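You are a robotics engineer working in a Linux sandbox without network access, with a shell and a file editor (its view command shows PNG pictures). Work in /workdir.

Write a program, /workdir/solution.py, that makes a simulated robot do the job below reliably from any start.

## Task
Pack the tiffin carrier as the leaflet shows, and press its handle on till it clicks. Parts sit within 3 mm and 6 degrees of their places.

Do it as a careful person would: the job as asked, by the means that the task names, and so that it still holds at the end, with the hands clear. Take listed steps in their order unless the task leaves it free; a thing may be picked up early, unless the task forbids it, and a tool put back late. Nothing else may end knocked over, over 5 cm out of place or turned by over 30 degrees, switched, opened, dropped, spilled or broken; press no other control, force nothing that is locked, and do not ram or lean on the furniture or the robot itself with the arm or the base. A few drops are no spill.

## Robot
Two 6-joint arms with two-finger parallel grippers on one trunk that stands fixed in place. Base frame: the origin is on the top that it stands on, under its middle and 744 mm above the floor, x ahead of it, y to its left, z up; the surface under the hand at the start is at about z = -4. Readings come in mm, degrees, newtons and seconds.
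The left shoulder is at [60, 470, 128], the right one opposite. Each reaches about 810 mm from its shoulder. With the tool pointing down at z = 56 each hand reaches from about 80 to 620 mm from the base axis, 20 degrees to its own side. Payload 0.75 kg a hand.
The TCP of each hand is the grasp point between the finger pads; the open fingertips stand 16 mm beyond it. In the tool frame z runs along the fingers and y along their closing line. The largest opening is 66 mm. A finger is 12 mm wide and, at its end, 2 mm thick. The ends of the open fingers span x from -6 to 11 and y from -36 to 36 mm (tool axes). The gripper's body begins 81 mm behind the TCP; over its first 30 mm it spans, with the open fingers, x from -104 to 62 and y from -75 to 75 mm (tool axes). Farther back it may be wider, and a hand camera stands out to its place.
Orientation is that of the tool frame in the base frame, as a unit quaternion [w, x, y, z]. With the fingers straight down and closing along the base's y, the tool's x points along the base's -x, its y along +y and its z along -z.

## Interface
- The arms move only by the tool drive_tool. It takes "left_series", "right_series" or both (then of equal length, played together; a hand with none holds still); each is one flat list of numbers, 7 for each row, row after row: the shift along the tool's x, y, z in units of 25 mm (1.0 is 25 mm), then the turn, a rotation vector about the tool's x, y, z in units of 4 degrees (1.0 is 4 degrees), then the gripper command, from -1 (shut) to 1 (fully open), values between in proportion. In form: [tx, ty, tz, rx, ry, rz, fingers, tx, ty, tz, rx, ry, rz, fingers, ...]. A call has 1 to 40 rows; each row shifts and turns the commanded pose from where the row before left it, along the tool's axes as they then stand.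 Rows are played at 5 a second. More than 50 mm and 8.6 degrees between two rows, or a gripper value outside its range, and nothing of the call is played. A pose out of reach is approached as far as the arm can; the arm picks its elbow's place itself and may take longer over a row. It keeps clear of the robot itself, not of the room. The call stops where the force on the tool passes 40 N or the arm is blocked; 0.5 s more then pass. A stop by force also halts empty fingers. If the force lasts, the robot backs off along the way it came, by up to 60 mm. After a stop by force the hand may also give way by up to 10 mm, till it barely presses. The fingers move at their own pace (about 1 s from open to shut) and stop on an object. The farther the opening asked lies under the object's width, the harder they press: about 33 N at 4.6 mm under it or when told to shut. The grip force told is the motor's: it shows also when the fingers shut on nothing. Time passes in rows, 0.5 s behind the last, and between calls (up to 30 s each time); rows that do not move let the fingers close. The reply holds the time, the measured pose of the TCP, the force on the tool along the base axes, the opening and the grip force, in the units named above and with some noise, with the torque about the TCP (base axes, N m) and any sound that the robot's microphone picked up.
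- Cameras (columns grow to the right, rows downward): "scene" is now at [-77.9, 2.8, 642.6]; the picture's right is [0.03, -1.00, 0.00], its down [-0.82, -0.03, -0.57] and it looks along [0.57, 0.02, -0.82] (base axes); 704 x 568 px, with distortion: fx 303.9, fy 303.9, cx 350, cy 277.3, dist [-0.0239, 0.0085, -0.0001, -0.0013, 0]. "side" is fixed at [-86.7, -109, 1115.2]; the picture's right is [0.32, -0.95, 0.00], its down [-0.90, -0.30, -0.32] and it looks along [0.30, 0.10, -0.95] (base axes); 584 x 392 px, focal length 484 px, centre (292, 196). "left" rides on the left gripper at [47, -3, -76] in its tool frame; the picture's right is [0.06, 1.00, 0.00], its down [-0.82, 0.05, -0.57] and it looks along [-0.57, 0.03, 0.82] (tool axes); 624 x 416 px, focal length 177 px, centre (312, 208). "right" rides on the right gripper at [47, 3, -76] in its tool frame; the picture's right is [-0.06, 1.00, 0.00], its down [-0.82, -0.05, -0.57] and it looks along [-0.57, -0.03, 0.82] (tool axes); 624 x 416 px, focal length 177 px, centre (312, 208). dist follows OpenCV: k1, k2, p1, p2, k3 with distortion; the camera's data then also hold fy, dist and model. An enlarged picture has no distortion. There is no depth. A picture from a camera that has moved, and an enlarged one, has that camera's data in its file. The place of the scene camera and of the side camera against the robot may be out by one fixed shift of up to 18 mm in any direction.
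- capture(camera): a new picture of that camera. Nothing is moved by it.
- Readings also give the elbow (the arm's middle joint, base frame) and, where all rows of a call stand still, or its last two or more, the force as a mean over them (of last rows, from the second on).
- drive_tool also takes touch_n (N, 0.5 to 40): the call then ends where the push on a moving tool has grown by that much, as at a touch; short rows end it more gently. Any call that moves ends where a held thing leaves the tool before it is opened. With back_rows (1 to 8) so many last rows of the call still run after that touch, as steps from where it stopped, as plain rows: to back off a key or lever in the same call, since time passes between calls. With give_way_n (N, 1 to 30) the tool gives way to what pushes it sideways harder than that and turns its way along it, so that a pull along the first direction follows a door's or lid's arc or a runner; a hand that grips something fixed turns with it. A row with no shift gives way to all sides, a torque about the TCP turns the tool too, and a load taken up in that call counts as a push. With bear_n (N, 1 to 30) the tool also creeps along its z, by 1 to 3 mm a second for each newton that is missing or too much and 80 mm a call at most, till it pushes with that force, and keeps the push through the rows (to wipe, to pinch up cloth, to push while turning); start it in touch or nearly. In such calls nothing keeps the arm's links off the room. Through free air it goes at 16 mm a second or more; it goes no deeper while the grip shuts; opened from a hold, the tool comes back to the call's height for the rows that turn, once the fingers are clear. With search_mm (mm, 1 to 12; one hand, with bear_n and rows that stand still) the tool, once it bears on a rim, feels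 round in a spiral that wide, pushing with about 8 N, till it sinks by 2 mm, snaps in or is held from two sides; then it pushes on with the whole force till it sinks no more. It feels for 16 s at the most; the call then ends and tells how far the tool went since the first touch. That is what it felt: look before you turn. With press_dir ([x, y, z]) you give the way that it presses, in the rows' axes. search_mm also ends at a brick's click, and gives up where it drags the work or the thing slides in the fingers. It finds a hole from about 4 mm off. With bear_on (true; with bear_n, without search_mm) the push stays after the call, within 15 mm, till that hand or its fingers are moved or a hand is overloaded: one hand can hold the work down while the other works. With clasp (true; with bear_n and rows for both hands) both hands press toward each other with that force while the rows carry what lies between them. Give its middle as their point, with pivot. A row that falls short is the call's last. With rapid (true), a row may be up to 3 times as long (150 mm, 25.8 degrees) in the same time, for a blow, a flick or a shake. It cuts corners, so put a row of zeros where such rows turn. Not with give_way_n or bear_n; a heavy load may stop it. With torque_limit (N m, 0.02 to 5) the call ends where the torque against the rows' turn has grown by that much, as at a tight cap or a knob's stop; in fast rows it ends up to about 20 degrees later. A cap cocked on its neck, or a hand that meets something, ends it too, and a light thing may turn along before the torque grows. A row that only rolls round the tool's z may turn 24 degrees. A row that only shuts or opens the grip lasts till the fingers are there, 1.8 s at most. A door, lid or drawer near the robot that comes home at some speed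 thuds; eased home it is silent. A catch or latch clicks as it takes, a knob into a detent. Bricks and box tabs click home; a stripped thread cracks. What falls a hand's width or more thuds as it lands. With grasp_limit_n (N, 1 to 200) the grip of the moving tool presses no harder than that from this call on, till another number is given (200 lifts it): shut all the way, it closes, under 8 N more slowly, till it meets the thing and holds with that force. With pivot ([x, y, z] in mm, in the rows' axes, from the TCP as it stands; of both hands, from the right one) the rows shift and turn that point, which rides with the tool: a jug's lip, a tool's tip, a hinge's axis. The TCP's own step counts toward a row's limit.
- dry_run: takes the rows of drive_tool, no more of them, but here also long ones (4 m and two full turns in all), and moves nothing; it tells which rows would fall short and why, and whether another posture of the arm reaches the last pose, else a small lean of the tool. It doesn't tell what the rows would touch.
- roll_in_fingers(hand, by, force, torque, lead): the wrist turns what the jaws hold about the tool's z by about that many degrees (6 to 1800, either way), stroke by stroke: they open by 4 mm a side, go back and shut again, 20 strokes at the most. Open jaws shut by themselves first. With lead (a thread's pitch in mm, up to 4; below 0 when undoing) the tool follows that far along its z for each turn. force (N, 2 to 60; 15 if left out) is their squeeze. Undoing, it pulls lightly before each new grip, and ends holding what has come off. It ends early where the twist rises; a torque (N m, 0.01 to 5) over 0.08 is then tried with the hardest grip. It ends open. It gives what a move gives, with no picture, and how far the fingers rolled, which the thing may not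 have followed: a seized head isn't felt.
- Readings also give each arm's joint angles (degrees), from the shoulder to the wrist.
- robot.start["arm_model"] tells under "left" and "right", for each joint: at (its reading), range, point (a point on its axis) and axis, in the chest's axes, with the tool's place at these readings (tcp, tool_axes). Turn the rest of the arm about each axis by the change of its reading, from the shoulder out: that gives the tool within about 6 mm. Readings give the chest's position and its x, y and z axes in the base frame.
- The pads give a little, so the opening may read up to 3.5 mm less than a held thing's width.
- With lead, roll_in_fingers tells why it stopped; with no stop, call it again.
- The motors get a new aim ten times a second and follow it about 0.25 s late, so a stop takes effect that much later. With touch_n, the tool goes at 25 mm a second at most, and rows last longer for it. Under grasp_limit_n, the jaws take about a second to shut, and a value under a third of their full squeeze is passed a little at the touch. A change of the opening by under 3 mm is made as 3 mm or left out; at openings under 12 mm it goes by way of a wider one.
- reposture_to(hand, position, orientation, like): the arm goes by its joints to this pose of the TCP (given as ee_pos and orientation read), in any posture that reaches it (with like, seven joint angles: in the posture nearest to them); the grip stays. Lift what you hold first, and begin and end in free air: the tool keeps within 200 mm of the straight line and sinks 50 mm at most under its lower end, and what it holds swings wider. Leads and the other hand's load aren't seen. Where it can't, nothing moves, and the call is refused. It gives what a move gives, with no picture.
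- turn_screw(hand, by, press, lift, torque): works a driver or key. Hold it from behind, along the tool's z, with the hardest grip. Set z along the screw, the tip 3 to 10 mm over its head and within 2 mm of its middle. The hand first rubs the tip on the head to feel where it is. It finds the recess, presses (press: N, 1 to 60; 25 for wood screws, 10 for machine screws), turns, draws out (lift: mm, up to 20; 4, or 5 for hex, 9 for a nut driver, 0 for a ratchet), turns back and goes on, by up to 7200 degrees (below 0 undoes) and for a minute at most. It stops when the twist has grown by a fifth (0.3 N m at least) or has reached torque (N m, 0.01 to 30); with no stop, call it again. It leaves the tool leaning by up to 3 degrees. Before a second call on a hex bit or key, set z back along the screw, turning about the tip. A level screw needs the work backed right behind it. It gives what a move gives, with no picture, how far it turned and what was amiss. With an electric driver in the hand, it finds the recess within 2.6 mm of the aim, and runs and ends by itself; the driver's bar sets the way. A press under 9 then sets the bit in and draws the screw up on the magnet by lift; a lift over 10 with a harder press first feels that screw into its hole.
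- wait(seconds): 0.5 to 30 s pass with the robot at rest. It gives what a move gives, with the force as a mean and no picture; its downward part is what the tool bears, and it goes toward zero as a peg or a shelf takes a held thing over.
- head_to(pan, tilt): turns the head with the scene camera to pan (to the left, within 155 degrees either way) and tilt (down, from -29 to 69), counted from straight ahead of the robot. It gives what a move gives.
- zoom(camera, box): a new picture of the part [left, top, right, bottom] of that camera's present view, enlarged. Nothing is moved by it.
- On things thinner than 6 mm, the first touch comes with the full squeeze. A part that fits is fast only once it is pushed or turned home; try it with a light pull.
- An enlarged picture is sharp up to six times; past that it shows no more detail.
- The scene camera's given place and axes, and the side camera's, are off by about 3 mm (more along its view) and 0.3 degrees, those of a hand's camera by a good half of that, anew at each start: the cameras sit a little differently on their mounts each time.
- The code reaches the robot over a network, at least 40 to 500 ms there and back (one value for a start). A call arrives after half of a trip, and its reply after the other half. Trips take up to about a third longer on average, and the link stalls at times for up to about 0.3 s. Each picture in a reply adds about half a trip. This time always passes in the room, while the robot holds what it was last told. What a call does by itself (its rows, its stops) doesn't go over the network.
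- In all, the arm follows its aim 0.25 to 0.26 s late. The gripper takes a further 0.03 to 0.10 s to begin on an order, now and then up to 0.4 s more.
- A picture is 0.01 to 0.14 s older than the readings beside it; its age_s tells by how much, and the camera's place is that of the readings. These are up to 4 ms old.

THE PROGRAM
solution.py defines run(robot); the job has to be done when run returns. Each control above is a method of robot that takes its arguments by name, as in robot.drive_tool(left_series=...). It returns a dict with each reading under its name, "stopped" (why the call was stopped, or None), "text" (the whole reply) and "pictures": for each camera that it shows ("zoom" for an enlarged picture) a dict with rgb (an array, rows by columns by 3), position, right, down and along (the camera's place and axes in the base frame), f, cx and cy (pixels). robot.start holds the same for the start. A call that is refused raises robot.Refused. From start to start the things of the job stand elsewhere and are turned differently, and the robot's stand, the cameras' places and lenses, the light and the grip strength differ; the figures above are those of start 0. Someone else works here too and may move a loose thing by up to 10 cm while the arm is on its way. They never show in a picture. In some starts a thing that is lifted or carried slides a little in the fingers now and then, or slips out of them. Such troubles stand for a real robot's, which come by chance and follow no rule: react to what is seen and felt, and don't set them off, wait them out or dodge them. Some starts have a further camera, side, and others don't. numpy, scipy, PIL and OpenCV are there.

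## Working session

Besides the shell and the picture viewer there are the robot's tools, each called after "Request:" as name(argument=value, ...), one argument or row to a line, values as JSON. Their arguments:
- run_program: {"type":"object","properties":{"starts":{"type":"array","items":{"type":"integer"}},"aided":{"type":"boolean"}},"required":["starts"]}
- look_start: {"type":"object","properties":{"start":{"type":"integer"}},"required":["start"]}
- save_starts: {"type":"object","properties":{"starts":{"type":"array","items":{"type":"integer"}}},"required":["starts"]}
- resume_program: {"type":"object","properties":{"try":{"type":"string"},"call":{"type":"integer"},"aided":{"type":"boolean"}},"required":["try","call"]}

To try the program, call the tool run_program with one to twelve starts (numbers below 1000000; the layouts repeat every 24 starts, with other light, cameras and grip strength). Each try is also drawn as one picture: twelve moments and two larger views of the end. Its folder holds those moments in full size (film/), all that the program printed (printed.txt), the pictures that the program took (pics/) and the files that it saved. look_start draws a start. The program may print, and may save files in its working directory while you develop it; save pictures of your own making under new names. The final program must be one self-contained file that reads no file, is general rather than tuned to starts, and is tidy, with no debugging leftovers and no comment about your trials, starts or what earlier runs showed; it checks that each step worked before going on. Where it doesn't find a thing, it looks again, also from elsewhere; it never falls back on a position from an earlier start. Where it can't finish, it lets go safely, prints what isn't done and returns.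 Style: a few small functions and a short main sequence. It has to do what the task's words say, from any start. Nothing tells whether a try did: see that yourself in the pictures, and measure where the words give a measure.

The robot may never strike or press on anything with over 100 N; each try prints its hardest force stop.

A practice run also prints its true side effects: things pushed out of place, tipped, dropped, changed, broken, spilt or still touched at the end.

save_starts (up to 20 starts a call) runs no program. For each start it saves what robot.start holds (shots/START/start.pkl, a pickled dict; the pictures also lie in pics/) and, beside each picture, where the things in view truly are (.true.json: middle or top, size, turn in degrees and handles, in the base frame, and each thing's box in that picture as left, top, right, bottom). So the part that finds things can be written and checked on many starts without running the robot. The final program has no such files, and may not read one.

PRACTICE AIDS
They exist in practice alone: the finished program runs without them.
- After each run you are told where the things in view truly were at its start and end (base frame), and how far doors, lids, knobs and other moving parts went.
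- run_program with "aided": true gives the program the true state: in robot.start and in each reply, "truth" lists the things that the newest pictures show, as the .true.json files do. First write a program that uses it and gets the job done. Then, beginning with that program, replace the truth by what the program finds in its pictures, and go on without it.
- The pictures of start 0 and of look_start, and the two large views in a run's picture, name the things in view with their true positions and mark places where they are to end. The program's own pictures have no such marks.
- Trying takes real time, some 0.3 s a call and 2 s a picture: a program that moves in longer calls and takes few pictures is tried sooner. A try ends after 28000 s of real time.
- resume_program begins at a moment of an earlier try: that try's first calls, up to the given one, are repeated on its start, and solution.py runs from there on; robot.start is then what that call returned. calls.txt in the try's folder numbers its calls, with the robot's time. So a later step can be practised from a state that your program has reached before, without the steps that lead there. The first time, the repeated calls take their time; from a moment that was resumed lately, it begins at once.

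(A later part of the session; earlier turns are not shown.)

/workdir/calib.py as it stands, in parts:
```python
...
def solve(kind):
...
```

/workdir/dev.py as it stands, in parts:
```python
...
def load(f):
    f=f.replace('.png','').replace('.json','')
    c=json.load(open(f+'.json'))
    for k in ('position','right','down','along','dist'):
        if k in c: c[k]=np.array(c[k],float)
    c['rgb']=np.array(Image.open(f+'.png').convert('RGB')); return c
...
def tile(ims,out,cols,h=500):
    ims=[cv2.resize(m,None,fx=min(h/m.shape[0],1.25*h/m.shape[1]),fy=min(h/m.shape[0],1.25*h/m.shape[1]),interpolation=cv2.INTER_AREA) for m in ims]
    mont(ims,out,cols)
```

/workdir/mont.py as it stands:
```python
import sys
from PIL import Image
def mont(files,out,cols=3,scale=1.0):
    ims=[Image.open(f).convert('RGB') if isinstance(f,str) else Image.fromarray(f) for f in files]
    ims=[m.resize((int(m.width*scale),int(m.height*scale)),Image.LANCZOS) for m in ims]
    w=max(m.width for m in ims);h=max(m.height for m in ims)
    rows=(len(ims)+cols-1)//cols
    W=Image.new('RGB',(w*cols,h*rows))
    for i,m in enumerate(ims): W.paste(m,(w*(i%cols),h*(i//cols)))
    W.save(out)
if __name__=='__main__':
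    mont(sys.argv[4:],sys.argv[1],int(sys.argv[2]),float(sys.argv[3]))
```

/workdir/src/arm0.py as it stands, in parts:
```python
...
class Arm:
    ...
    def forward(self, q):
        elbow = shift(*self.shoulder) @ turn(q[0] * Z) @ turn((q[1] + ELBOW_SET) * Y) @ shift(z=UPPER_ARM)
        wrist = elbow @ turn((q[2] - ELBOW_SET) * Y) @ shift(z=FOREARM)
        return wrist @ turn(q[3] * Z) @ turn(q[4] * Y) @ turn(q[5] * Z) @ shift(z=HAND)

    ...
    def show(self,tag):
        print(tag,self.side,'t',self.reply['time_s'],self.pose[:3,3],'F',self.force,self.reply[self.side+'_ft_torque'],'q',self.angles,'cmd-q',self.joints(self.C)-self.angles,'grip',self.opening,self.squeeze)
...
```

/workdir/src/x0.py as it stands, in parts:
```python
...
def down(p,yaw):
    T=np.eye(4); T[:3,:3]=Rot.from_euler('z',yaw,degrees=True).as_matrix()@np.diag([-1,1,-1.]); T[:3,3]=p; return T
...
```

View /workdir/pics/m.png

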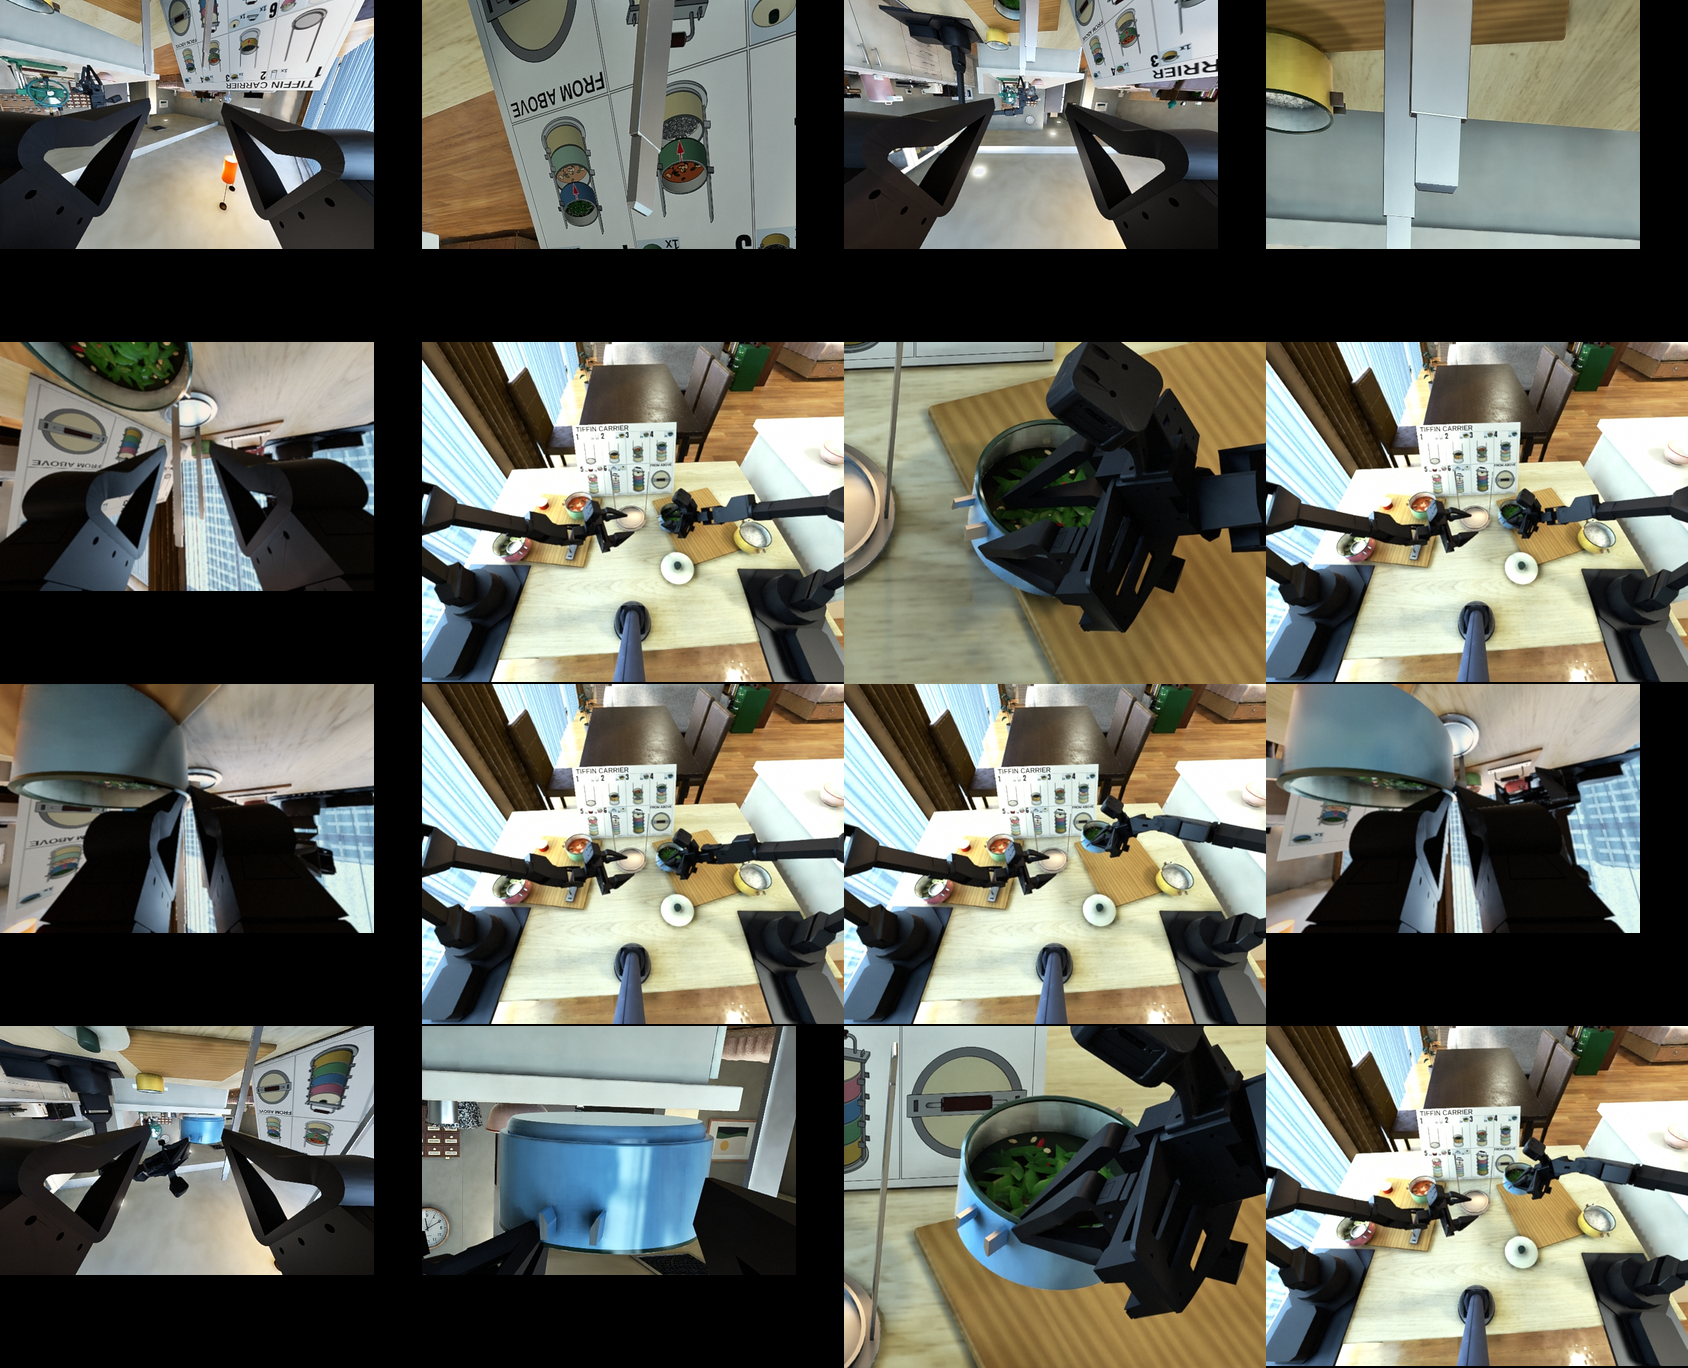

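```bash
cd /workdir && cp -r src src_old && cat > src/geo.py <<'EOF'
from copy import copy
from functools import lru_cache
from itertools import product

import cv2
import numpy as np
from scipy import ndimage
from scipy.spatial import ConvexHull
from scipy.spatial.transform import Rotation

X, Y, Z = np.eye(3)
SIDES = (-1, 1)


class Trouble(Exception):
    """A step did not work out."""


# ---------------------------------------------------------------- poses (4 x 4; mm and degrees)

def shift(x=0.0, y=0.0, z=0.0):
    pose = np.eye(4)
    pose[:3, 3] = x, y, z
    return pose


def turn(vector):
    pose = np.eye(4)
    pose[:3, :3] = cv2.Rodrigues(np.radians(np.asarray(vector, float)))[0]
    return pose


def nudge(twist):
    return shift(*twist[:3]) @ turn(twist[3:])


def leaning(point, heading, lean):
    """A tool pose whose fingers point down and, by lean, toward heading."""
    return shift(*point) @ turn(heading * Z) @ turn((180 - lean) * Y)


def inv(pose):
    return np.linalg.inv(pose)


def norm(vectors):
    return np.linalg.norm(vectors, axis=-1)


def unit(vectors):
    return vectors / (norm(vectors)[..., None] + 1e-12)


def apply(pose, points):
    return np.asarray(points, float) @ pose[:3, :3].T + pose[:3, 3]


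def rotvec(pose):
    return Rotation.from_matrix(pose[:3, :3]).as_rotvec(degrees=True)


def bearing(vector):
    return np.degrees(np.arctan2(vector[1], vector[0]))


def tilt(pose):
    return np.degrees(np.arccos(np.clip(pose[2, 2], -1, 1)))


def wrap(angle, period=360):
    return (angle + period / 2) % period - period / 2


def about(point, vector):
    """A turn about a point."""
    return shift(*point) @ turn(vector) @ shift(*-point)


def levelling(pose):
    """The turn about a pose's origin that sets it upright."""
    return about(pose[:3, 3], tilt(pose) * unit(np.cross(pose[:3, 2], Z)))


def line(a, b):
    """Poses on the straight way from just after a up to b."""
    step = inv(a) @ b
    twist = np.r_[step[:3, 3], rotvec(step)]
    count = int(max(norm(twist[:3]) / 12, norm(twist[3:]) / 4)) + 1
    return [a @ nudge(twist * (i + 1) / count) for i in range(count)]
EOF
cat > src/vis.py <<'EOF'
from geo import *


# ---------------------------------------------------------------- shapes: their edges and what they hide

def circle(radius, z, count):
    """Points round the z axis, and the tangents there."""
    angle = (np.arange(count) + 0.5) * 2 * np.pi / count
    out = np.stack([np.cos(angle), np.sin(angle), 0 * angle], 1)
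    return radius * out + z * Z, np.cross(Z, out)


def segment(a, b, count):
    part = (np.arange(count)[:, None] + 0.7) / (count + 0.4)
    return a + part * (b - a), np.tile(unit(b - a), (count, 1))


def edge(points, tangents, aside=0.0, shade=0.0):
    """Rows of point, tangent, mm to one side in the picture, and the side that is lighter (0: either)."""
    return np.c_[points, tangents, np.full(len(points), aside), np.full(len(points), shade)]


class Hull:
    """A convex solid with these corners."""

    def __init__(self, corners, pitch=3.0):
        hull, found = ConvexHull(np.array(corners, float)), []
        self.planes, self.pose = np.unique(hull.equations.round(6), axis=0), np.eye(4)
        for i, neighbours in enumerate(hull.neighbors):
            for j in neighbours[neighbours > i]:
                if hull.equations[i, :3] @ hull.equations[j, :3] < 0.85:
                    a, b = hull.points[np.intersect1d(hull.simplices[i], hull.simplices[j])]
                    found.append(edge(*segment(a, b, round(norm(b - a) / pitch))))
        self.creases = np.vstack(found)
        self.points = np.vstack([hull.points, self.creases[::3, :3]])

    def edges(self, eye):
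        return self.creases

    def span(self, points, rays):
        """From where to where each ray runs inside the shape."""
        rate = self.planes[:, :3] @ rays.T
        meets = -(self.planes[:, :3] @ points.T + self.planes[:, 3:] + 0.1) / rate
        return np.where(rate < 0, meets, -np.inf).max(0), np.where(rate > 0, meets, np.inf).min(0)

    def distance(self, points):
        return (self.planes[:, :3] @ points.T + self.planes[:, 3:]).max(0)


def block(x, y, z, pitch=3.0):
    return Hull(list(product(x, y, z)), pitch)


class Drum:
    """A cylinder about z; rims tells which of its two ends show as edges."""

    def __init__(self, radius, z, pose=np.eye(4), rims=(0, 1), count=60):
        self.radius, self.z, self.pose, self.count = radius, z, pose, count
        self.rims = [edge(*circle(radius, z[k], count)) for k in rims]
        self.points = np.vstack([circle(radius, height, count // 2)[0] for height in np.arange(z[1], z[0], -20)])

    def edges(self, eye):
        spread = np.degrees(np.arccos(min(1, self.radius / norm(eye[:2]))))
        feet = [apply(turn((bearing(eye) + side * spread) * Z), self.radius * X) for side in SIDES]
        count = self.count // 6 if np.ptp(self.z) > 12 else 0
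        return np.vstack(self.rims + [edge(*segment(foot + self.z[0] * Z, foot + self.z[1] * Z, count)) for foot in feet])

    def face(self, eye):
        """Some points on the side that is turned to the eye."""
        return np.array([apply(turn((bearing(eye) + angle) * Z), [self.radius, 0, np.interp(part, (0, 1), self.z)])
                         for angle in (-30, 0, 30) for part in (0.3, 0.7)])

    def span(self, points, rays):
        flat = np.sum(rays[:, :2] ** 2, 1)
        middle = -np.sum(points[:, :2] * rays[:, :2], 1) / flat
        half = np.sqrt(np.maximum(0, middle**2 - (norm(points[:, :2]) ** 2 - (self.radius - 0.1) ** 2) / flat))
        ends = np.sort([(z - points[:, 2]) / rays[:, 2] for z in (self.z[0] + 0.1, self.z[1] - 0.1)], 0)
        return np.maximum(middle - half, ends[0]), np.minimum(middle + half, ends[1])

    def distance(self, points):
        x, y, z = points.T
        return np.maximum(np.hypot(x, y) - self.radius, np.maximum(self.z[0] - z, z - self.z[1]))


class Bead(Drum):
    """The dark rim of a pot: a ring of this half width and half height, with its top at z = 0."""

    def __init__(self, radius, width, height):
        super().__init__(radius - width, (-2 * height, -height))
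        self.middle, self.half = circle(radius, -height, 120), (width, height)

    def edges(self, eye):
        points, tangents = self.middle
        up = abs(unit(np.cross(tangents, eye - points))[:, 2])
        aside = np.linalg.norm(np.c_[np.sqrt(1 - up**2), up] * self.half, 1.5, axis=1)
        return np.vstack([edge(points, tangents, side * aside, side) for side in SIDES])


def moved(shape, pose):
    shape = copy(shape)
    shape.pose = pose @ shape.pose
    return shape


def cloud(bodies):
    """Points all over the bodies; a body is a pair of shapes and pose."""
    return np.vstack([apply(pose @ shape.pose, shape.points) for shapes, pose in bodies for shape in shapes])


def hidden(points, eye, bodies):
    """Which of the points the bodies hide from the eye."""
    covered = np.zeros(len(points), bool)
    for shapes, pose in bodies:
        for shape in shapes:
            back = inv(pose @ shape.pose)
            local = apply(back, points)
            enter, leave = shape.span(local, apply(back, eye) - local + 1e-9)
            covered |= (np.maximum(enter, 0) < leave) & (leave < 1)
    return covered


def edges_seen(shapes, pose, eye, others=()):
    """The edges of a body that show from the eye, in the body's axes."""
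    rows = []
    for shape in shapes:
        found = shape.edges(apply(inv(pose @ shape.pose), eye))
        rows.append(np.c_[apply(shape.pose, found[:, :3]), found[:, 3:6] @ shape.pose[:3, :3].T, found[:, 6:]])
    rows = np.vstack(rows)
    return rows[~hidden(apply(pose, rows[:, :3]), eye, [(shapes, pose), *others])]


# ---------------------------------------------------------------- pictures, and fitting shapes to them

def camera_pose(picture):
    pose = shift(*picture["position"])
    pose[:3, :3] = Rotation.from_matrix(np.column_stack([picture[k] for k in ("right", "down", "along")])).as_matrix()
    return pose


class View:
    """A picture with its camera; mend carries the camera's reported place to its true one."""

    def __init__(self, picture, mend=np.eye(4)):
        self.pose, self.f = mend @ camera_pose(picture), picture["f"]
        self.eye, self.centre = self.pose[:3, 3], np.array([picture["cx"], picture["cy"]]) - 0.5
        self.rgb = cv2.GaussianBlur(np.asarray(picture["rgb"], np.float32), (0, 0), 0.7)
        self.size = np.array(self.rgb.shape[1::-1])

    def scale(self, points):
        """Pixels to a millimetre at these points."""
        return self.f / np.maximum(1, (points - self.eye) @ self.pose[:3, 2])

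    def pixels(self, points):
        return self.centre + (points - self.eye) @ self.pose[:3, :2] * self.scale(points)[..., None]

    def shows(self, points):
        pixels = self.pixels(points)
        return np.all((pixels > 3) & (pixels < self.size - 4), -1)

    def sample(self, pixels):
        return cv2.remap(self.rgb, np.float32(pixels), None, cv2.INTER_LINEAR, borderMode=cv2.BORDER_REPLICATE)


class Outline:
    """The edges of a body that one view should show, and the picture's edges within reach (mm) of each."""

    def __init__(self, view, shapes, pose, others, reach):
        rows = edges_seen(shapes, pose, view.eye, others)
        rows = rows[view.shows(apply(pose, rows[:, :3]))]
        points = apply(pose, rows[:, :3])
        self.view, self.local, self.scale, self.origin = view, rows[:, :3], view.scale(points), view.pixels(points)
        along = unit(view.pixels(points + 0.1 * rows[:, 3:6] @ pose[:3, :3].T) - self.origin)
        self.normal, self.aside = along[:, ::-1] * [1, -1], rows[:, 6] * self.scale
        if len(rows):
            self.scan(along, rows[:, 7], int(reach * np.median(self.scale)) + 4)

    def scan(self, along, shade, reach):
        steps = np.arange(-reach - 2, reach + 3)
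        across = self.origin[:, None] + (self.aside[:, None] + steps)[..., None] * self.normal[:, None]
        strips = np.array([self.view.sample(across + k * along[:, None]) for k in (-3, -1.5, 0, 1.5, 3)])
        profile = strips.mean(0)
        slope = (profile[:, 2:] - profile[:, :-2]) / 2
        size = norm(slope) * (shade[:, None] * slope.sum(2) >= 0)
        before, here, after = size[:, :-2], size[:, 1:-1], size[:, 2:]
        clean = np.maximum(0, here - norm(strips[4] - strips[0])[:, 2:-2] / 4)
        self.weight = (here > before) * (here >= after) * clean**2 / (clean**2 + 36)
        self.offset = steps[2:-2] + np.clip((after - before) / (4 * here - 2 * before - 2 * after + 1e-6), -1, 1)

    def moved(self, pose):
        return np.sum((self.view.pixels(apply(pose, self.local)) - self.origin) * self.normal, 1)

    def pull(self, pose, blur):
        """For each edge point, the pixels to the picture's edge nearby, and how surely there is one."""
        gap = self.offset - self.moved(pose)[:, None]
        weight = self.weight * np.exp(-0.5 * (gap / np.maximum(0.9, blur * self.scale)[:, None]) ** 2)
        total = weight.sum(1)
        return (weight * gap).sum(1) / (total + 1e-9), np.minimum(1, total)


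def outlines(views, shapes, pose, others, reach):
    return [o for o in (Outline(view, shapes, pose, others, reach) for view in views) if len(o.local)]


class Fit:
    """A body's pose, fitted to the views from a guess that is good to about slack (three mm, three degrees).

    Edges are looked for within about reach (mm); support is the share of them that the pictures show.
    """

    def __init__(self, shapes, guess, views, slack, others=(), reach=4.0):
        twist, stiffness = np.zeros(6), np.diag(1 / np.square(slack, dtype=float))
        for blur in np.geomspace(reach / 2, 0.25, max(2, round(2 * np.log(2 * reach)))):
            self.outlines = outlines(views, shapes, guess @ nudge(twist), others, 3 * blur)
            probes = [guess @ nudge(twist + step) for step in 0.01 * np.eye(6)]
            slopes = [np.stack([o.moved(probe) for probe in probes], 1) / 0.01 for o in self.outlines]
            for _ in range(4):
                matrix, vector = stiffness.copy(), -stiffness @ twist
                for outline, slope in zip(self.outlines, slopes):
                    gap, outline.sure = outline.pull(guess @ nudge(twist), blur)
                    weighted = slope.T * outline.sure / (4 + (2 * blur * outline.scale) ** 2)
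                    matrix, vector = matrix + weighted @ slope, vector + weighted @ gap
                twist += np.linalg.solve(matrix, vector)
        self.pose = guess @ nudge(twist)
        self.support = sum(o.sure.sum() for o in self.outlines) / (sum(len(o.sure) for o in self.outlines) + 10)
EOF
cat > src/parts.py <<'EOF'
from vis import *


# ---------------------------------------------------------------- the carrier's parts

LUG = [(9.45, -8.4), (12.65, -8.4), (12.65, -21), (12, -21), (9.45, -14.9)]
POT = [Bead(53.45, 1.93, 1.34), Drum(54.9, (-48.8, -2.7), rims=[0])]
LUGS = [Hull([(i * x, j * y, z) for x in (54.6, 68) for y, z in LUG], 2.2) for i in SIDES for j in SIDES]
FOOT = [Drum(65.73, (0, 5.1), count=100), Drum(54.93, (5.1, 11.4), count=100), Drum(51.85, (5.1, 11.4), rims=[1], count=100)]
UPRIGHTS = [block((58 * i, 61 * i), (-y, y), z, pitch) for i in SIDES for y, z, pitch in ((7.7, (5.1, 243.5), 4), (6, (243.5, 260.2), 2))]
LID = [Drum(55, (7, 10.3), rims=[1], count=90), Drum(12.76, (18.9, 35.5), count=40)]
CUP = [Drum(22, (27.3, 33)), Drum(21.05, (1, 27.3), rims=[0])]
GRIP = shift(z=48) @ turn(90 * Y)
HANDLE = [block((-70, 70), (-13, 13), (0, 8)), Drum(8.8, (-27.9, 27.9), GRIP, rims=[]), Drum(7.8, (-29.4, 29.4), GRIP, count=12),
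          *[block((57.3 * i, 61.7 * i), (-6.7, 6.7), (7.5, 8), 1.5) for i in SIDES],
          *[Drum(2.9, (8, 36), shift(45 * i), rims=[], count=40) for i in SIDES]]
PANELS = [block((-1, 0), (y, y + 100), (z, z + 134.5), 6) for y in (-200, -100, 0, 100) for z in (9, 143.5)]
TIPS, BOARD = 261, 10


class Thing:
    """Something on the table.

    It is first sought by its plain shapes, in each of its attitudes, and by the paint of one shape (hue, its spread,
    least saturation, most brightness); the details then tell how it is turned.
    """

    def __init__(self, name, plain, details=(), attitudes=(np.eye(4),), paint=None, tilts=0.4):
        self.name, self.plain, self.details, self.attitudes, self.tilts = name, list(plain), list(details), attitudes, tilts
        self.painted, self.paint, self.pose = plain[1], paint, None

    @property
    def shapes(self):
        return self.plain + self.details

    @property
    def body(self):
        return self.shapes, self.pose


class Part(Thing):
    """A thing to be packed.

    It looks the same at each of its turns. The fingers come open by opening, and it is width thick between them. It goes
    into base, to the height seat, and is looked at from each of the heights stops on its way down.
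    """

    def __init__(self, name, plain, details, attitudes, paint, *, turns, grasps, opening, width, base, seat, stops):
        super().__init__(name, plain, details, attitudes, paint, tilts=5)
        self.turns, self.grasps, self.opening, self.width = [turn(angle * Z) for angle in turns], grasps, opening, width
        self.base, self.seat, self.stops = base, seat, stops


def either_way(grasps):
    return [grasp @ turn(roll * Z) for grasp in grasps for roll in (0, 180)]


def pot(colour, paint, frame, tier):
    """A pot is pinched by its wall, at a slant that takes the hand down between the uprights."""
    seat = 62 + 50 * tier
    grasps = [turn(side * angle * Z) @ leaning((53.5, 0, -1), -90 * side, lean)
              for side in SIDES for angle in (36, 42, 48) for lean in (36, 42, 48, 54)]
    stops = [TIPS + 85, TIPS + 66, TIPS + 30, *np.linspace(TIPS - 10, seat + 14, 4 - tier + (tier == 3))]
    return Part(colour + " pot", POT, LUGS, [shift(z=BOARD + 55)], paint, turns=(0, 180), grasps=either_way(grasps),
                opening=40, width=4, base=frame, seat=seat, stops=stops)


def packing_list(frame):
    """The parts in the leaflet's order."""
    paints = dict(yellow=(50, 18, 0.3, 999), green=(110, 30, 0.2, 999), blue=(212, 35, 0.1, 999), pink=(4, 18, 0.25, 999))
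    yellow, green, blue, pink = [pot(colour, paints[colour], frame, tier) for tier, colour in enumerate(paints)]
    cup = Part("sauce cup", CUP, [], [shift(z=BOARD - 2)], (4, 20, 0.65, 130), turns=range(0, 360, 15),
               grasps=[leaning((0, 0, 28), 0, lean) @ shift(-1, 0, -10) for lean in (0, 10, 20, 30)],
               opening=64, width=42, base=pink, seat=-54, stops=[30, -10, -28])
    lid = Part("lid", LID, [], [shift(z=BOARD - 2)], (135, 60, 0.1, 110), turns=range(0, 360, 10),
               grasps=[leaning((0, 0, 29), 0, lean) @ shift(-1, 0, -6) for lean in (20, 30, 40, 50)],
               opening=50, width=25, base=frame, seat=205, stops=[TIPS + 30, TIPS + 10, 222])
    stands = [shift(z=BOARD - 2) @ turn(angle * Z) for angle in range(0, 180, 6)]
    lies = [shift(z=16) @ turn(angle * Z) @ turn(90 * X) for angle in range(0, 360, 6)]
    grasps = [shift(z=48) @ turn(roll * X) @ leaning((0, 0, 0), 0, lean) @ shift(-1, 0, -2)
              for roll in range(-90, 91, 15) for lean in (0, 15, 30, 45)]
    handle = Part("handle", HANDLE, [], stands + lies, (15, 25, 0.35, 90), turns=(0, 180), grasps=either_way(grasps),
                  opening=44, width=17, base=frame, seat=243.5, stops=[TIPS + 30, TIPS + 12, TIPS + 4])
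    return [yellow, green, blue, cup, pink, lid, handle]
EOF
cat > src/arm.py <<'EOF'
from parts import *


# ---------------------------------------------------------------- an arm

UPPER_ARM, ELBOW_SET, FOREARM, WRIST = 305.9, 11.22, 300.0, 199.7
LOWEST, HIGHEST = np.array([-120, -100, 20, -178, -8, -178]), np.array([120, 72, 172, 178, 122, 178])
FOREARM_SHAPES = [Drum(32, (-FOREARM, 25), count=16)]


@lru_cache
def hand_shapes(opening):
    sections = [(15, (-4, 9), (0, 3)), (-52, (-26, 30), (4, 25)), (-78, (-18, 22), (4, 25))]
    fingers = [Hull([(x, side * (opening / 2 + y), z) for z, xs, ys in sections for x in xs for y in ys], 8) for side in SIDES]
    boxes = [((-18, 30), 75, (-103, -78)), ((-40, 20), 20, (-140, -88)), ((-112, -40), 22, (-143, -99)), ((30, 62), 10, (-97, -74))]
    return fingers + [block(x, (-y, y), z, 8) for x, y, z in boxes] + [Drum(36, (-225, -135), count=16)]


class Arm:
    """One arm. Its poses are those of the room as the scene camera sees it; shift and skew are what its readings lack."""

    def __init__(self, robot, side):
        self.robot, self.side, self.sign = robot, side, 1 if side == "left" else -1
        self.shoulder = np.add(robot.start["chest position"], (60, 470 * self.sign, 0))
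        self.shift, self.skew, self.lead = np.eye(4), np.eye(4), np.zeros(6)
        self.fingers, self.load, self.hold = 1.0, None, None
        self.read(robot.start)

    def read(self, reply):
        w, x, y, z = reply[self.side + "_orientation"]
        self.reading = shift(*reply[self.side + "_ee_pos"]) @ turn(Rotation.from_quat([x, y, z, w]).as_rotvec(degrees=True))
        self.opening = reply[self.side + "_grip_width"]
        rounded = np.delete(reply[self.side + "_joint angles"], 2) * [-self.sign, 1, 1, -self.sign, 1, -self.sign]
        self.angles = self.joints(self.pose, rounded)
        self.reply = reply  # dev
        return reply

    @property
    def pose(self):
        return self.shift @ self.reading @ self.skew

    def mend(self, pose):
        """Takes note that the hand is truly at this pose."""
        self.shift = shift(*(pose - self.reading)[:3, 3])
        self.skew = inv(self.shift @ self.reading) @ pose

    def links(self, q):
        """The end of the forearm and the tool, as they would read at these joint angles."""
        elbow = shift(*self.shoulder) @ turn(q[0] * Z) @ turn((q[1] + ELBOW_SET) * Y) @ shift(z=UPPER_ARM)
        forearm = elbow @ turn((q[2] - ELBOW_SET) * Y) @ shift(z=FOREARM)
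        return forearm, forearm @ turn(q[3] * Z) @ turn(q[4] * Y) @ turn(q[5] * Z) @ shift(z=WRIST)

    def tool(self, q):
        return self.shift @ self.links(q)[1] @ self.skew

    def joints(self, pose, near=None):
        """The joint angles for a pose: those nearest to near, else those with the wrist bent forward."""
        pose = inv(self.shift) @ pose @ inv(self.skew)
        wrist = pose[:3, 3] - WRIST * pose[:3, 2] - self.shoulder
        reach = norm(wrist)
        bend = np.arccos(np.clip((reach**2 - UPPER_ARM**2 - FOREARM**2) / (2 * UPPER_ARM * FOREARM), -1, 1))
        lean = np.arccos(wrist[2] / reach) - np.arctan2(FOREARM * np.sin(bend), UPPER_ARM + FOREARM * np.cos(bend))
        lean, bend = np.degrees([lean, bend])
        rest = turn(-(lean + bend) * Y) @ turn(-bearing(wrist) * Z) @ pose
        q = np.array([bearing(wrist), lean - ELBOW_SET, bend + ELBOW_SET, bearing(rest[:2, 2]), tilt(rest), bearing(rest[2, :2] * [-1, 1])])
        if near is None:
            return q
        return near + min(wrap(q - near), wrap(q * [1, 1, 1, 1, -1, 1] + [0, 0, 0, 180, 0, 180] - near), key=norm)

    def trace(self, poses, start):
        """The joint angles along a row of poses."""
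        path = [start]
        for pose in poses:
            path.append(self.joints(pose, path[-1]))
        return np.array(path)

    def bodies(self, q=None, opening=None):
        forearm, tool = self.links(self.angles if q is None else q)
        return [(hand_shapes(round(opening or self.opening)), self.shift @ tool @ self.skew), (FOREARM_SHAPES, self.shift @ forearm)]

    def friction(self):
        """By how many degrees each joint's command has to lead before the joint moves."""
        reach = norm((self.reading[:3, 3] - self.shoulder)[:2])
        return 0.85 * np.array([0.12, 0.05 + reach / 550, 0.45, 0.3, 0.25, 0.15])

    def drive(self, steps, **options):
        rows = [np.r_[step[:3, 3] / 25, rotvec(step) / 4, self.fingers] for step in steps]
        return self.read(self.robot.drive_tool(**{self.side + "_series": np.ravel(rows).tolist()}, **options))

    def follow(self, path, speed):
        """Moves along a path of joint angles at up to speed (mm a row), easing in and out."""
        tools = [self.tool(q) for q in path]
        pace = [max(norm((b - a)[:3, 3]) / speed, norm(rotvec(inv(a) @ b)) / 6.5) for a, b in zip(tools, tools[1:])]
        clock = np.r_[0, np.cumsum(np.maximum(pace, abs(np.diff(path, axis=0)).max(1) / 9) + 1e-6)]
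        part = np.linspace(0, 1, int(1.5 * clock[-1]) + 3)
        aims = np.array([np.interp(clock[-1] * part**2 * (3 - 2 * part), clock, joint) for joint in path.T]).T
        for first in range(0, len(aims) - 1, 40):
            commands = [aims[first] + self.lead]
            for before, aim in zip(aims[first:], aims[first + 1:first + 41]):
                self.lead = np.clip(self.lead + 8 * self.friction() * (aim - before) / 0.3, -self.friction(), self.friction())
                commands.append(aim + self.lead)
            poses = [self.links(q)[1] for q in commands]
            stopped = self.drive([inv(a) @ b for a, b in zip(poses, poses[1:])])["stopped"]
            if stopped:
                self.lead = np.zeros(6)
                raise Trouble(stopped)
        self.lead = np.clip(commands[-1] - self.angles, -self.friction(), self.friction())

    def move(self, pose, speed=15, within=2.0, tries=3):
        """Moves straight to a pose, and makes up for what the soft joints fall short of it."""
        for _ in range(tries):
            self.follow(self.trace(line(self.pose, pose), self.angles), speed)
            log('   move', self.side, (self.pose - pose)[:3, 3], rotvec(self.pose @ inv(pose)), self.angles - self.joints(pose, self.angles), self.reply[self.side + '_ft_force'])  # dev
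            if norm((self.pose - pose)[:3, 3] * [1, 1, 0.5]) < within and norm(rotvec(inv(pose) @ self.pose)) < within:
                break

    def grip(self, opening, **options):
        self.fingers = opening / 33 - 1
        self.drive([np.eye(4)] * 3, **options)


def log(*a):  # dev
    with open('log.txt', 'a') as f, np.printoptions(precision=2, suppress=True, linewidth=200): print(*[round(x, 2) if isinstance(x, float) else x for x in a], file=f)  # dev
EOF
cat > src/plan.py <<'EOF'
from arm import *


# ---------------------------------------------------------------- choosing grasps and ways

BACK, LIFT = shift(z=-70), shift(z=85)


class Planner:
    """Weighs an arm's ways by how near they come to the table, to other bodies and to the ends of its joints."""

    def __init__(self, arm, bodies, floor):
        self.arm, self.points, self.floor = arm, cloud(bodies), floor

    def gap(self, shapes, pose):
        local = apply(inv(pose), self.points)
        local = local[np.sum(local**2, 1) < 300**2]
        gaps = [shape.distance(apply(inv(shape.pose), local)).min(initial=99) for shape in shapes]
        return min(gaps), cloud([(shapes, pose)])[:, 2].min() - self.floor + 8

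    def risk(self, path, opening=None, load=None, hold=None):
        """Near 0 for a path with room to spare, 1 or more for one that touches something or is out of reach."""
        worst = 0.0 if abs(np.diff(path, axis=0)).max(initial=0) < 40 else 2.0
        for q in path:
            margins = np.r_[q - LOWEST, HIGHEST - q]
            if worst > 1 or margins.min() < 0:
                return 2.0
            bodies = self.arm.bodies(q, opening) + ([(load.shapes, self.arm.tool(q) @ hold)] if load else [])
            margins = np.append(margins, [self.gap(*body) for body in bodies])
            worst = max(worst, norm(np.exp(-margins / 10)))
        return worst

    def swing(self, a, b, hold):
        """The way from a to b with all joints turning evenly; what is held level at both ends is kept level."""
        path = np.linspace(a, b, int(abs((b - a) * [3, 3, 2, 1, 1, 1]).max() / 8) + 2)
        if hold is None or max(tilt(self.arm.tool(q) @ hold) for q in (a, b)) > 8:
            return path
        tools = [self.arm.tool(q) for q in path[1:]]
        return self.arm.trace([levelling(tool @ hold) @ tool for tool in tools[:-1]] + tools[-1:], a)

    def route(self, start, pose, opening=None, load=None, hold=None):
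        """The risk and the path of the best way to a pose: at once, or by a point in the free air on the arm's own side."""
        arm, goal = self.arm, self.arm.joints(pose)
        paths = [self.swing(start, goal, hold)]
        middle, high = arm.tool(paths[0][len(paths[0]) // 2]), self.floor + TIPS + 110
        places = [(*arm.tool(q)[:2, 3], z) for q in (start, goal) for z in (high - 150, high)]
        for place in places + list(product((230, 330), (180 * arm.sign, 330 * arm.sign), (high - 120, high))):
            via = arm.joints(shift(*place - middle[:3, 3]) @ middle)
            paths.append(np.vstack([self.swing(start, via, hold), self.swing(via, goal, hold)]))
        best = 9.0, 2.0, None
        for length, path in sorted(((abs(np.diff(p, axis=0) * [3, 3, 2, 1, 1, 1]).max(1).sum(), p) for p in paths), key=lambda item: item[0]):
            if length / 4000 < best[0] and abs(path[-1] - goal).max() < 1:
                risk = self.risk(path[1:], opening, load, hold)
                best = min(best, (risk + length / 4000, risk, path), key=lambda item: item[0])
        return best[1:]

    def straight(self, poses, opening):
        """The risk of going straight from each of the poses to the next."""
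        start = self.arm.joints(poses[0])
        if self.risk([start], opening) > 1:
            return 2.0
        path = self.arm.trace([pose for a, b in zip(poses, poses[1:]) for pose in line(a, b)], start)
        return self.risk(path, opening)


def lifted(tool, hold):
    """Where a hand goes once it has gripped: up, and to the level unless the thing lay on its side."""
    return LIFT @ (levelling(tool @ hold) if tilt(tool @ hold) < 30 else np.eye(4)) @ tool


def choose_grasp(planner, part):
    """The least risky way to take a part and to seat it: the risk, the tool in the part's axes, the part's turn in its base."""
    options = []
    for grasp in part.grasps:
        ends = []
        for spin in part.turns:
            above, seated = (part.base.pose @ shift(z=z) @ spin @ grasp for z in (part.stops[0], part.seat))
            ends.append((planner.straight([above, seated, seated @ BACK], part.width + 10), spin))
        ends = sorted((end for end in ends if end[0] < 1), key=lambda end: end[0])[:2]
        for spin in part.turns if ends else []:
            tool = part.pose @ spin @ grasp
            risk = planner.straight([tool @ BACK, tool, lifted(tool, inv(spin @ grasp))], part.opening)
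            slant = (180 - tilt(grasp)) / 500
            options += [(risk + end + slant, spin @ grasp, last @ inv(spin)) for end, last in ends if risk < 1]
    best = 9.0, None, None
    for risk, grasp, spin in sorted(options, key=lambda option: option[0])[:12]:
        if risk + 0.15 < best[0]:
            start = planner.arm.joints(lifted(part.pose @ grasp, inv(grasp)))
            above = part.base.pose @ shift(z=part.stops[0]) @ spin @ grasp
            carry = planner.route(start, above, part.width, part, inv(grasp))[0]
            if carry < 1 and risk + carry < best[0]:
                best = risk + carry, grasp, spin
    return best
EOF
cat > t3.py <<'EOF'
from dev import *
from plan import *
import time,types
NAMES={'yellow pot':'yellow tiffin pot','green pot':'green tiffin pot','blue pot':'blue tiffin pot','pink pot':'pink tiffin pot','sauce cup':'chilli sauce cup','lid':'tiffin lid','handle':'carrying handle'}
FIX=[([Drum(45,(0,600),count=24)],shift(-10))]+[([Drum(75,(0,170),count=40),block((-100,100),(-100,100),(0,20),6)],shift(60,470*s)) for s in SIDES]
for s in [int(a) for a in sys.argv[1:]]:
    d=pickle.load(open(f'shots/{s}/start.pkl','rb')); T={}
    for c in d['pictures']:
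      for t in json.load(open(f'shots/{s}/pics/000_{c}.true.json'))['things']: T[t['name']]=t
    robot=types.SimpleNamespace(start=d); A={k:Arm(robot,k) for k in ('left','right')}
    frame=Thing('frame',FOOT,UPRIGHTS); t=T['tiffin frame']; z0=t['foot_top_z'][0]; frame.pose=shift(*t['centre'][:2],z0)@turn(t['yaw']*Z)
    parts=packing_list(frame)
    for p in parts:
        t=T[NAMES[p.name]]; p.pose=shift(*t['centre'])@turn(t['yaw']*Z)@(turn(t['tilt']*X) if t['tilt']>45 else np.eye(4))@shift(z=28.5 if 'pot' in p.name else -t['size'][2]/2)
    left=list(parts)
    for p in parts:
        left.remove(p); a=A['left' if p.pose[1,3]>0 else 'right']; t0=time.time()
        pl=Planner(a,FIX+[frame.body]+[o.body for o in left],z0)
        r,g,sp=choose_grasp(pl,p)
        if g is None: print(s,p.name,'NONE')
        else:
            tool=p.pose@g; ab,se=(p.base.pose@shift(z=z)@sp@g for z in (p.stops[0],p.seat))
            print('%2d %-10s risk %.2f pick %.2f place %.2f lean %2d beta %3d up %d'%(s,p.name,r,pl.straight([tool@BACK,tool,lifted(tool,inv(g))],p.opening),pl.straight([ab,se,se@BACK],p.width+10),180.1-tilt(g),round(wrap(bearing(g[:2,3]),180)),g[2,0]<0.01),a.joints(tool).astype(int),a.joints(ab).astype(int)[2:],a.joints(se).astype(int)[3:],'%.1fs'%(time.time()-t0),flush=True)
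        p.base.plain+=[moved(x,shift(z=p.seat)) for x in p.plain]
EOF
export OMP_NUM_THREADS=1; python3 t3.py 0 4 5 > a.txt & python3 t3.py 22 30 13 > b.txt; wait; cat a.txt b.txt
```

```text
 0 yellow pot risk 0.74 pick 0.14 place 0.27 lean 36 beta  42 up 0 [  5  22 100 -18  89 -27] [  42  -10   79 -163] [ -23   27 -144] 2.6s
 0 green pot  risk 0.56 pick 0.20 place 0.20 lean 48 beta -42 up 1 [ -41    2  137 -130   11  138] [ 50  29  69 -39] [ 53  35 -75] 1.0s
 0 blue pot   risk 0.41 pick 0.04 place 0.19 lean 36 beta  42 up 1 [ 33   2 129  50  26 -78] [ 42 -10  79  16] [-15  42  25] 1.0s
 0 sauce cup  risk 0.51 pick 0.02 place 0.45 lean  0 beta  90 up 1 [-22   8 116   0  54 -13] [133   0  71  -5] [ 0 51 -5] 1.9s
 0 pink pot   risk 0.75 pick 0.27 place 0.23 lean 42 beta -42 up 0 [-63 -21 158  63  43  65] [ 38  24  79 145] [ 30  53 130] 2.2s
 0 lid        risk 0.30 pick 0.04 place 0.12 lean 40 beta -70 up 1 [  21    9  128   39   67 -138] [ 48 -30  81  48] [-33  66  58] 1.7s
 0 handle     risk 0.28 pick 0.03 place 0.09 lean 33 beta  77 up 1 [-76   1 131  41  55 -88] [44  0 80 27] [ 0 68 27] 1.6s
 4 yellow pot risk 0.63 pick 0.13 place 0.22 lean 36 beta  42 up 0 [-13   8 122   0  84   0] [  60  -16   75 -152] [ -37   26 -122] 1.3s
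 4 green pot  risk 0.80 pick 0.35 place 0.20 lean 54 beta -42 up 1 [ -53   12  128  161   15 -165] [ 40  21  59 -25] [ 54  22 -66] 1.9s
 4 blue pot   risk 0.35 pick 0.05 place 0.19 lean 36 beta  42 up 1 [ 25   0 133  53  22 -77] [ 60 -16  75  27] [-24  41  41] 1.1s
 4 sauce cup  risk 0.51 pick 0.02 place 0.45 lean  0 beta   0 up 1 [-23  12 111   0  55 -33] [126   0  68  20] [ 0 50 20] 1.6s
 4 pink pot   risk 0.51 pick 0.04 place 0.22 lean 54 beta -42 up 1 [ -71    6  137   63   63 -140] [ 40  21  59 -25] [ 34  34 -43] 0.7s
 4 lid        risk 0.35 pick 0.05 place 0.14 lean 20 beta  10 up 1 [  45   -3  137   18   60 -139] [ 44  11  97 -33] [ 12  77 -37] 2.2s
 4 handle     risk 1.22 pick 0.87 place 0.10 lean 90 beta  63 up 1 [-75  31  89  -6  60  19] [49 89 72  1] [92 72 -7] 0.8s
 5 yellow pot risk 0.59 pick 0.18 place 0.22 lean 48 beta  42 up 1 [ 20   9 127 -33  81 149] [ 77 -20  55  27] [-85  16 100] 1.4s
 5 green pot  risk 0.98 pick 0.35 place 0.32 lean 54 beta -48 up 1 [ -37   15  122 -114   21  131] [ 35  19  60 -22] [ 51  22 -62] 0.8s
 5 blue pot   risk 0.32 pick 0.01 place 0.19 lean 36 beta  42 up 1 [  -3    3  128   42   60 -121] [ 62 -12  73  20] [-19  39  32] 1.5s
 5 sauce cup  risk 1.20 pick 0.27 place 0.72 lean 20 beta  30 up 1 [-46  50  48  -4  60  12] [ 84 -16  63  52] [-19  49  57] 1.5s
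 5 pink pot   risk 0.62 pick 0.03 place 0.28 lean 54 beta -48 up 1 [ -12   14  123 -103   28  126] [ 35  19  60 -22] [ 31  34 -39] 0.8s
 5 lid        risk 0.29 pick 0.04 place 0.09 lean 30 beta -40 up 1 [  36    3  131   30   62 -134] [ 47 -26  95  56] [-27  78  65] 2.4s
 5 handle     risk 0.33 pick 0.04 place 0.11 lean 52 beta  56 up 1 [-76  17 119  62  63 -90] [46 -4 54 45] [-5 44 46] 1.1s
22 yellow pot risk 0.46 pick 0.05 place 0.21 lean 54 beta  42 up 1 [  -7    6  137   52   72 -145] [ 43 -32  63  38] [-73  29  93] 0.9s
22 green pot  risk 0.38 pick 0.04 place 0.22 lean 48 beta -42 up 1 [-28   8 130 -90  26 117] [62  7 55 -9] [ 25  13 -30] 1.0s
22 blue pot   risk 0.60 pick 0.19 place 0.19 lean 54 beta  42 up 1 [  53   10  131 -151   17  158] [ 43 -32  63  38] [-53  36  70] 0.7s
22 sauce cup  risk 0.51 pick 0.02 place 0.45 lean  0 beta -75 up 1 [-10  25  91   0  63 -97] [131   0  70   9] [ 0 50  9] 1.9s
22 pink pot   risk 0.70 pick 0.30 place 0.17 lean 36 beta -42 up 1 [-40 -27 159  52  28 -82] [38  4 79 -6] [ 5 49 -9] 1.0s
22 lid        risk 0.51 pick 0.04 place 0.20 lean 50 beta -30 up 1 [  51   19  119   57   64 -134] [ 37 -40  79  53] [-45  65  68] 3.2s
22 handle     risk 0.61 pick 0.37 place 0.05 lean 75 beta  63 up 1 [-53   2 132  -6  50  52] [75 74 60  5] [79 58 -3] 1.2s
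30 yellow pot risk 0.54 pick 0.10 place 0.22 lean 36 beta  42 up 0 [-12   4 128 -13  81 -16] [  60  -16   75 -153] [ -36   26 -124] 1.3s
30 green pot  risk 0.77 pick 0.21 place 0.23 lean 54 beta -42 up 1 [ -38   14  125 -112   24  132] [ 34  20  61 -24] [ 52  23 -63] 1.0s
30 blue pot   risk 0.35 pick 0.03 place 0.19 lean 36 beta  42 up 1 [  15   15  111   33   73 -131] [ 60 -16  75  26] [-23  41  40] 1.0s
30 sauce cup  risk 0.54 pick 0.05 place 0.45 lean  0 beta -15 up 1 [-25  39  66   0  74  30] [99  0 72 62] [ 0 57 62] 1.7s
30 pink pot   risk 0.63 pick 0.07 place 0.23 lean 54 beta -42 up 1 [ -42    5  138  112   30 -138] [ 34  20  61 -24] [ 32  35 -41] 1.2s
30 lid        risk 0.38 pick 0.07 place 0.14 lean 20 beta -10 up 1 [  34   -7  140   17   60 -140] [ 43  12  97 -34] [ 12  78 -38] 2.0s
30 handle     risk 0.35 pick 0.05 place 0.11 lean 52 beta  56 up 1 [-78  10 132  71  55 -93] [ 45 -11  55  52] [-13  45  55] 1.2s
13 yellow pot risk 0.38 pick 0.04 place 0.22 lean 48 beta  42 up 1 [ 19   5 134 -45  71 141] [ 74 -18  55  25] [-82  15  96] 1.6s
13 green pot  risk 1.31 pick 0.37 place 0.41 lean 54 beta -48 up 1 [ -42   13  127 -130   19  143] [ 28  14  61 -16] [ 41  19 -49] 0.5s
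13 blue pot   risk 0.36 pick 0.06 place 0.19 lean 36 beta  42 up 1 [ 35  20 104 -44  55 102] [ 57 -11  74  19] [-18  39  30] 1.3s
13 sauce cup  risk 0.51 pick 0.02 place 0.45 lean  0 beta -45 up 1 [-25  21  96   0  61 -12] [128   0  69  14] [ 0 50 14] 1.8s
13 pink pot   risk 1.86 pick 0.56 place 0.48 lean 54 beta -48 up 0 [-27  26 104   7 102   6] [ 28  14  61 163] [ 23  32 150] 0.8s
13 lid        risk 0.34 pick 0.08 place 0.12 lean 30 beta -90 up 1 [  46   -3  141   23   64 -147] [ 48 -22  90  46] [-23  72  53] 1.9s
13 handle     risk 0.47 pick 0.14 place 0.10 lean 60 beta  65 up 0 [-34  33  97 -46  92  15] [  53    1   41 -126] [   1   31 -126] 1.1s
```

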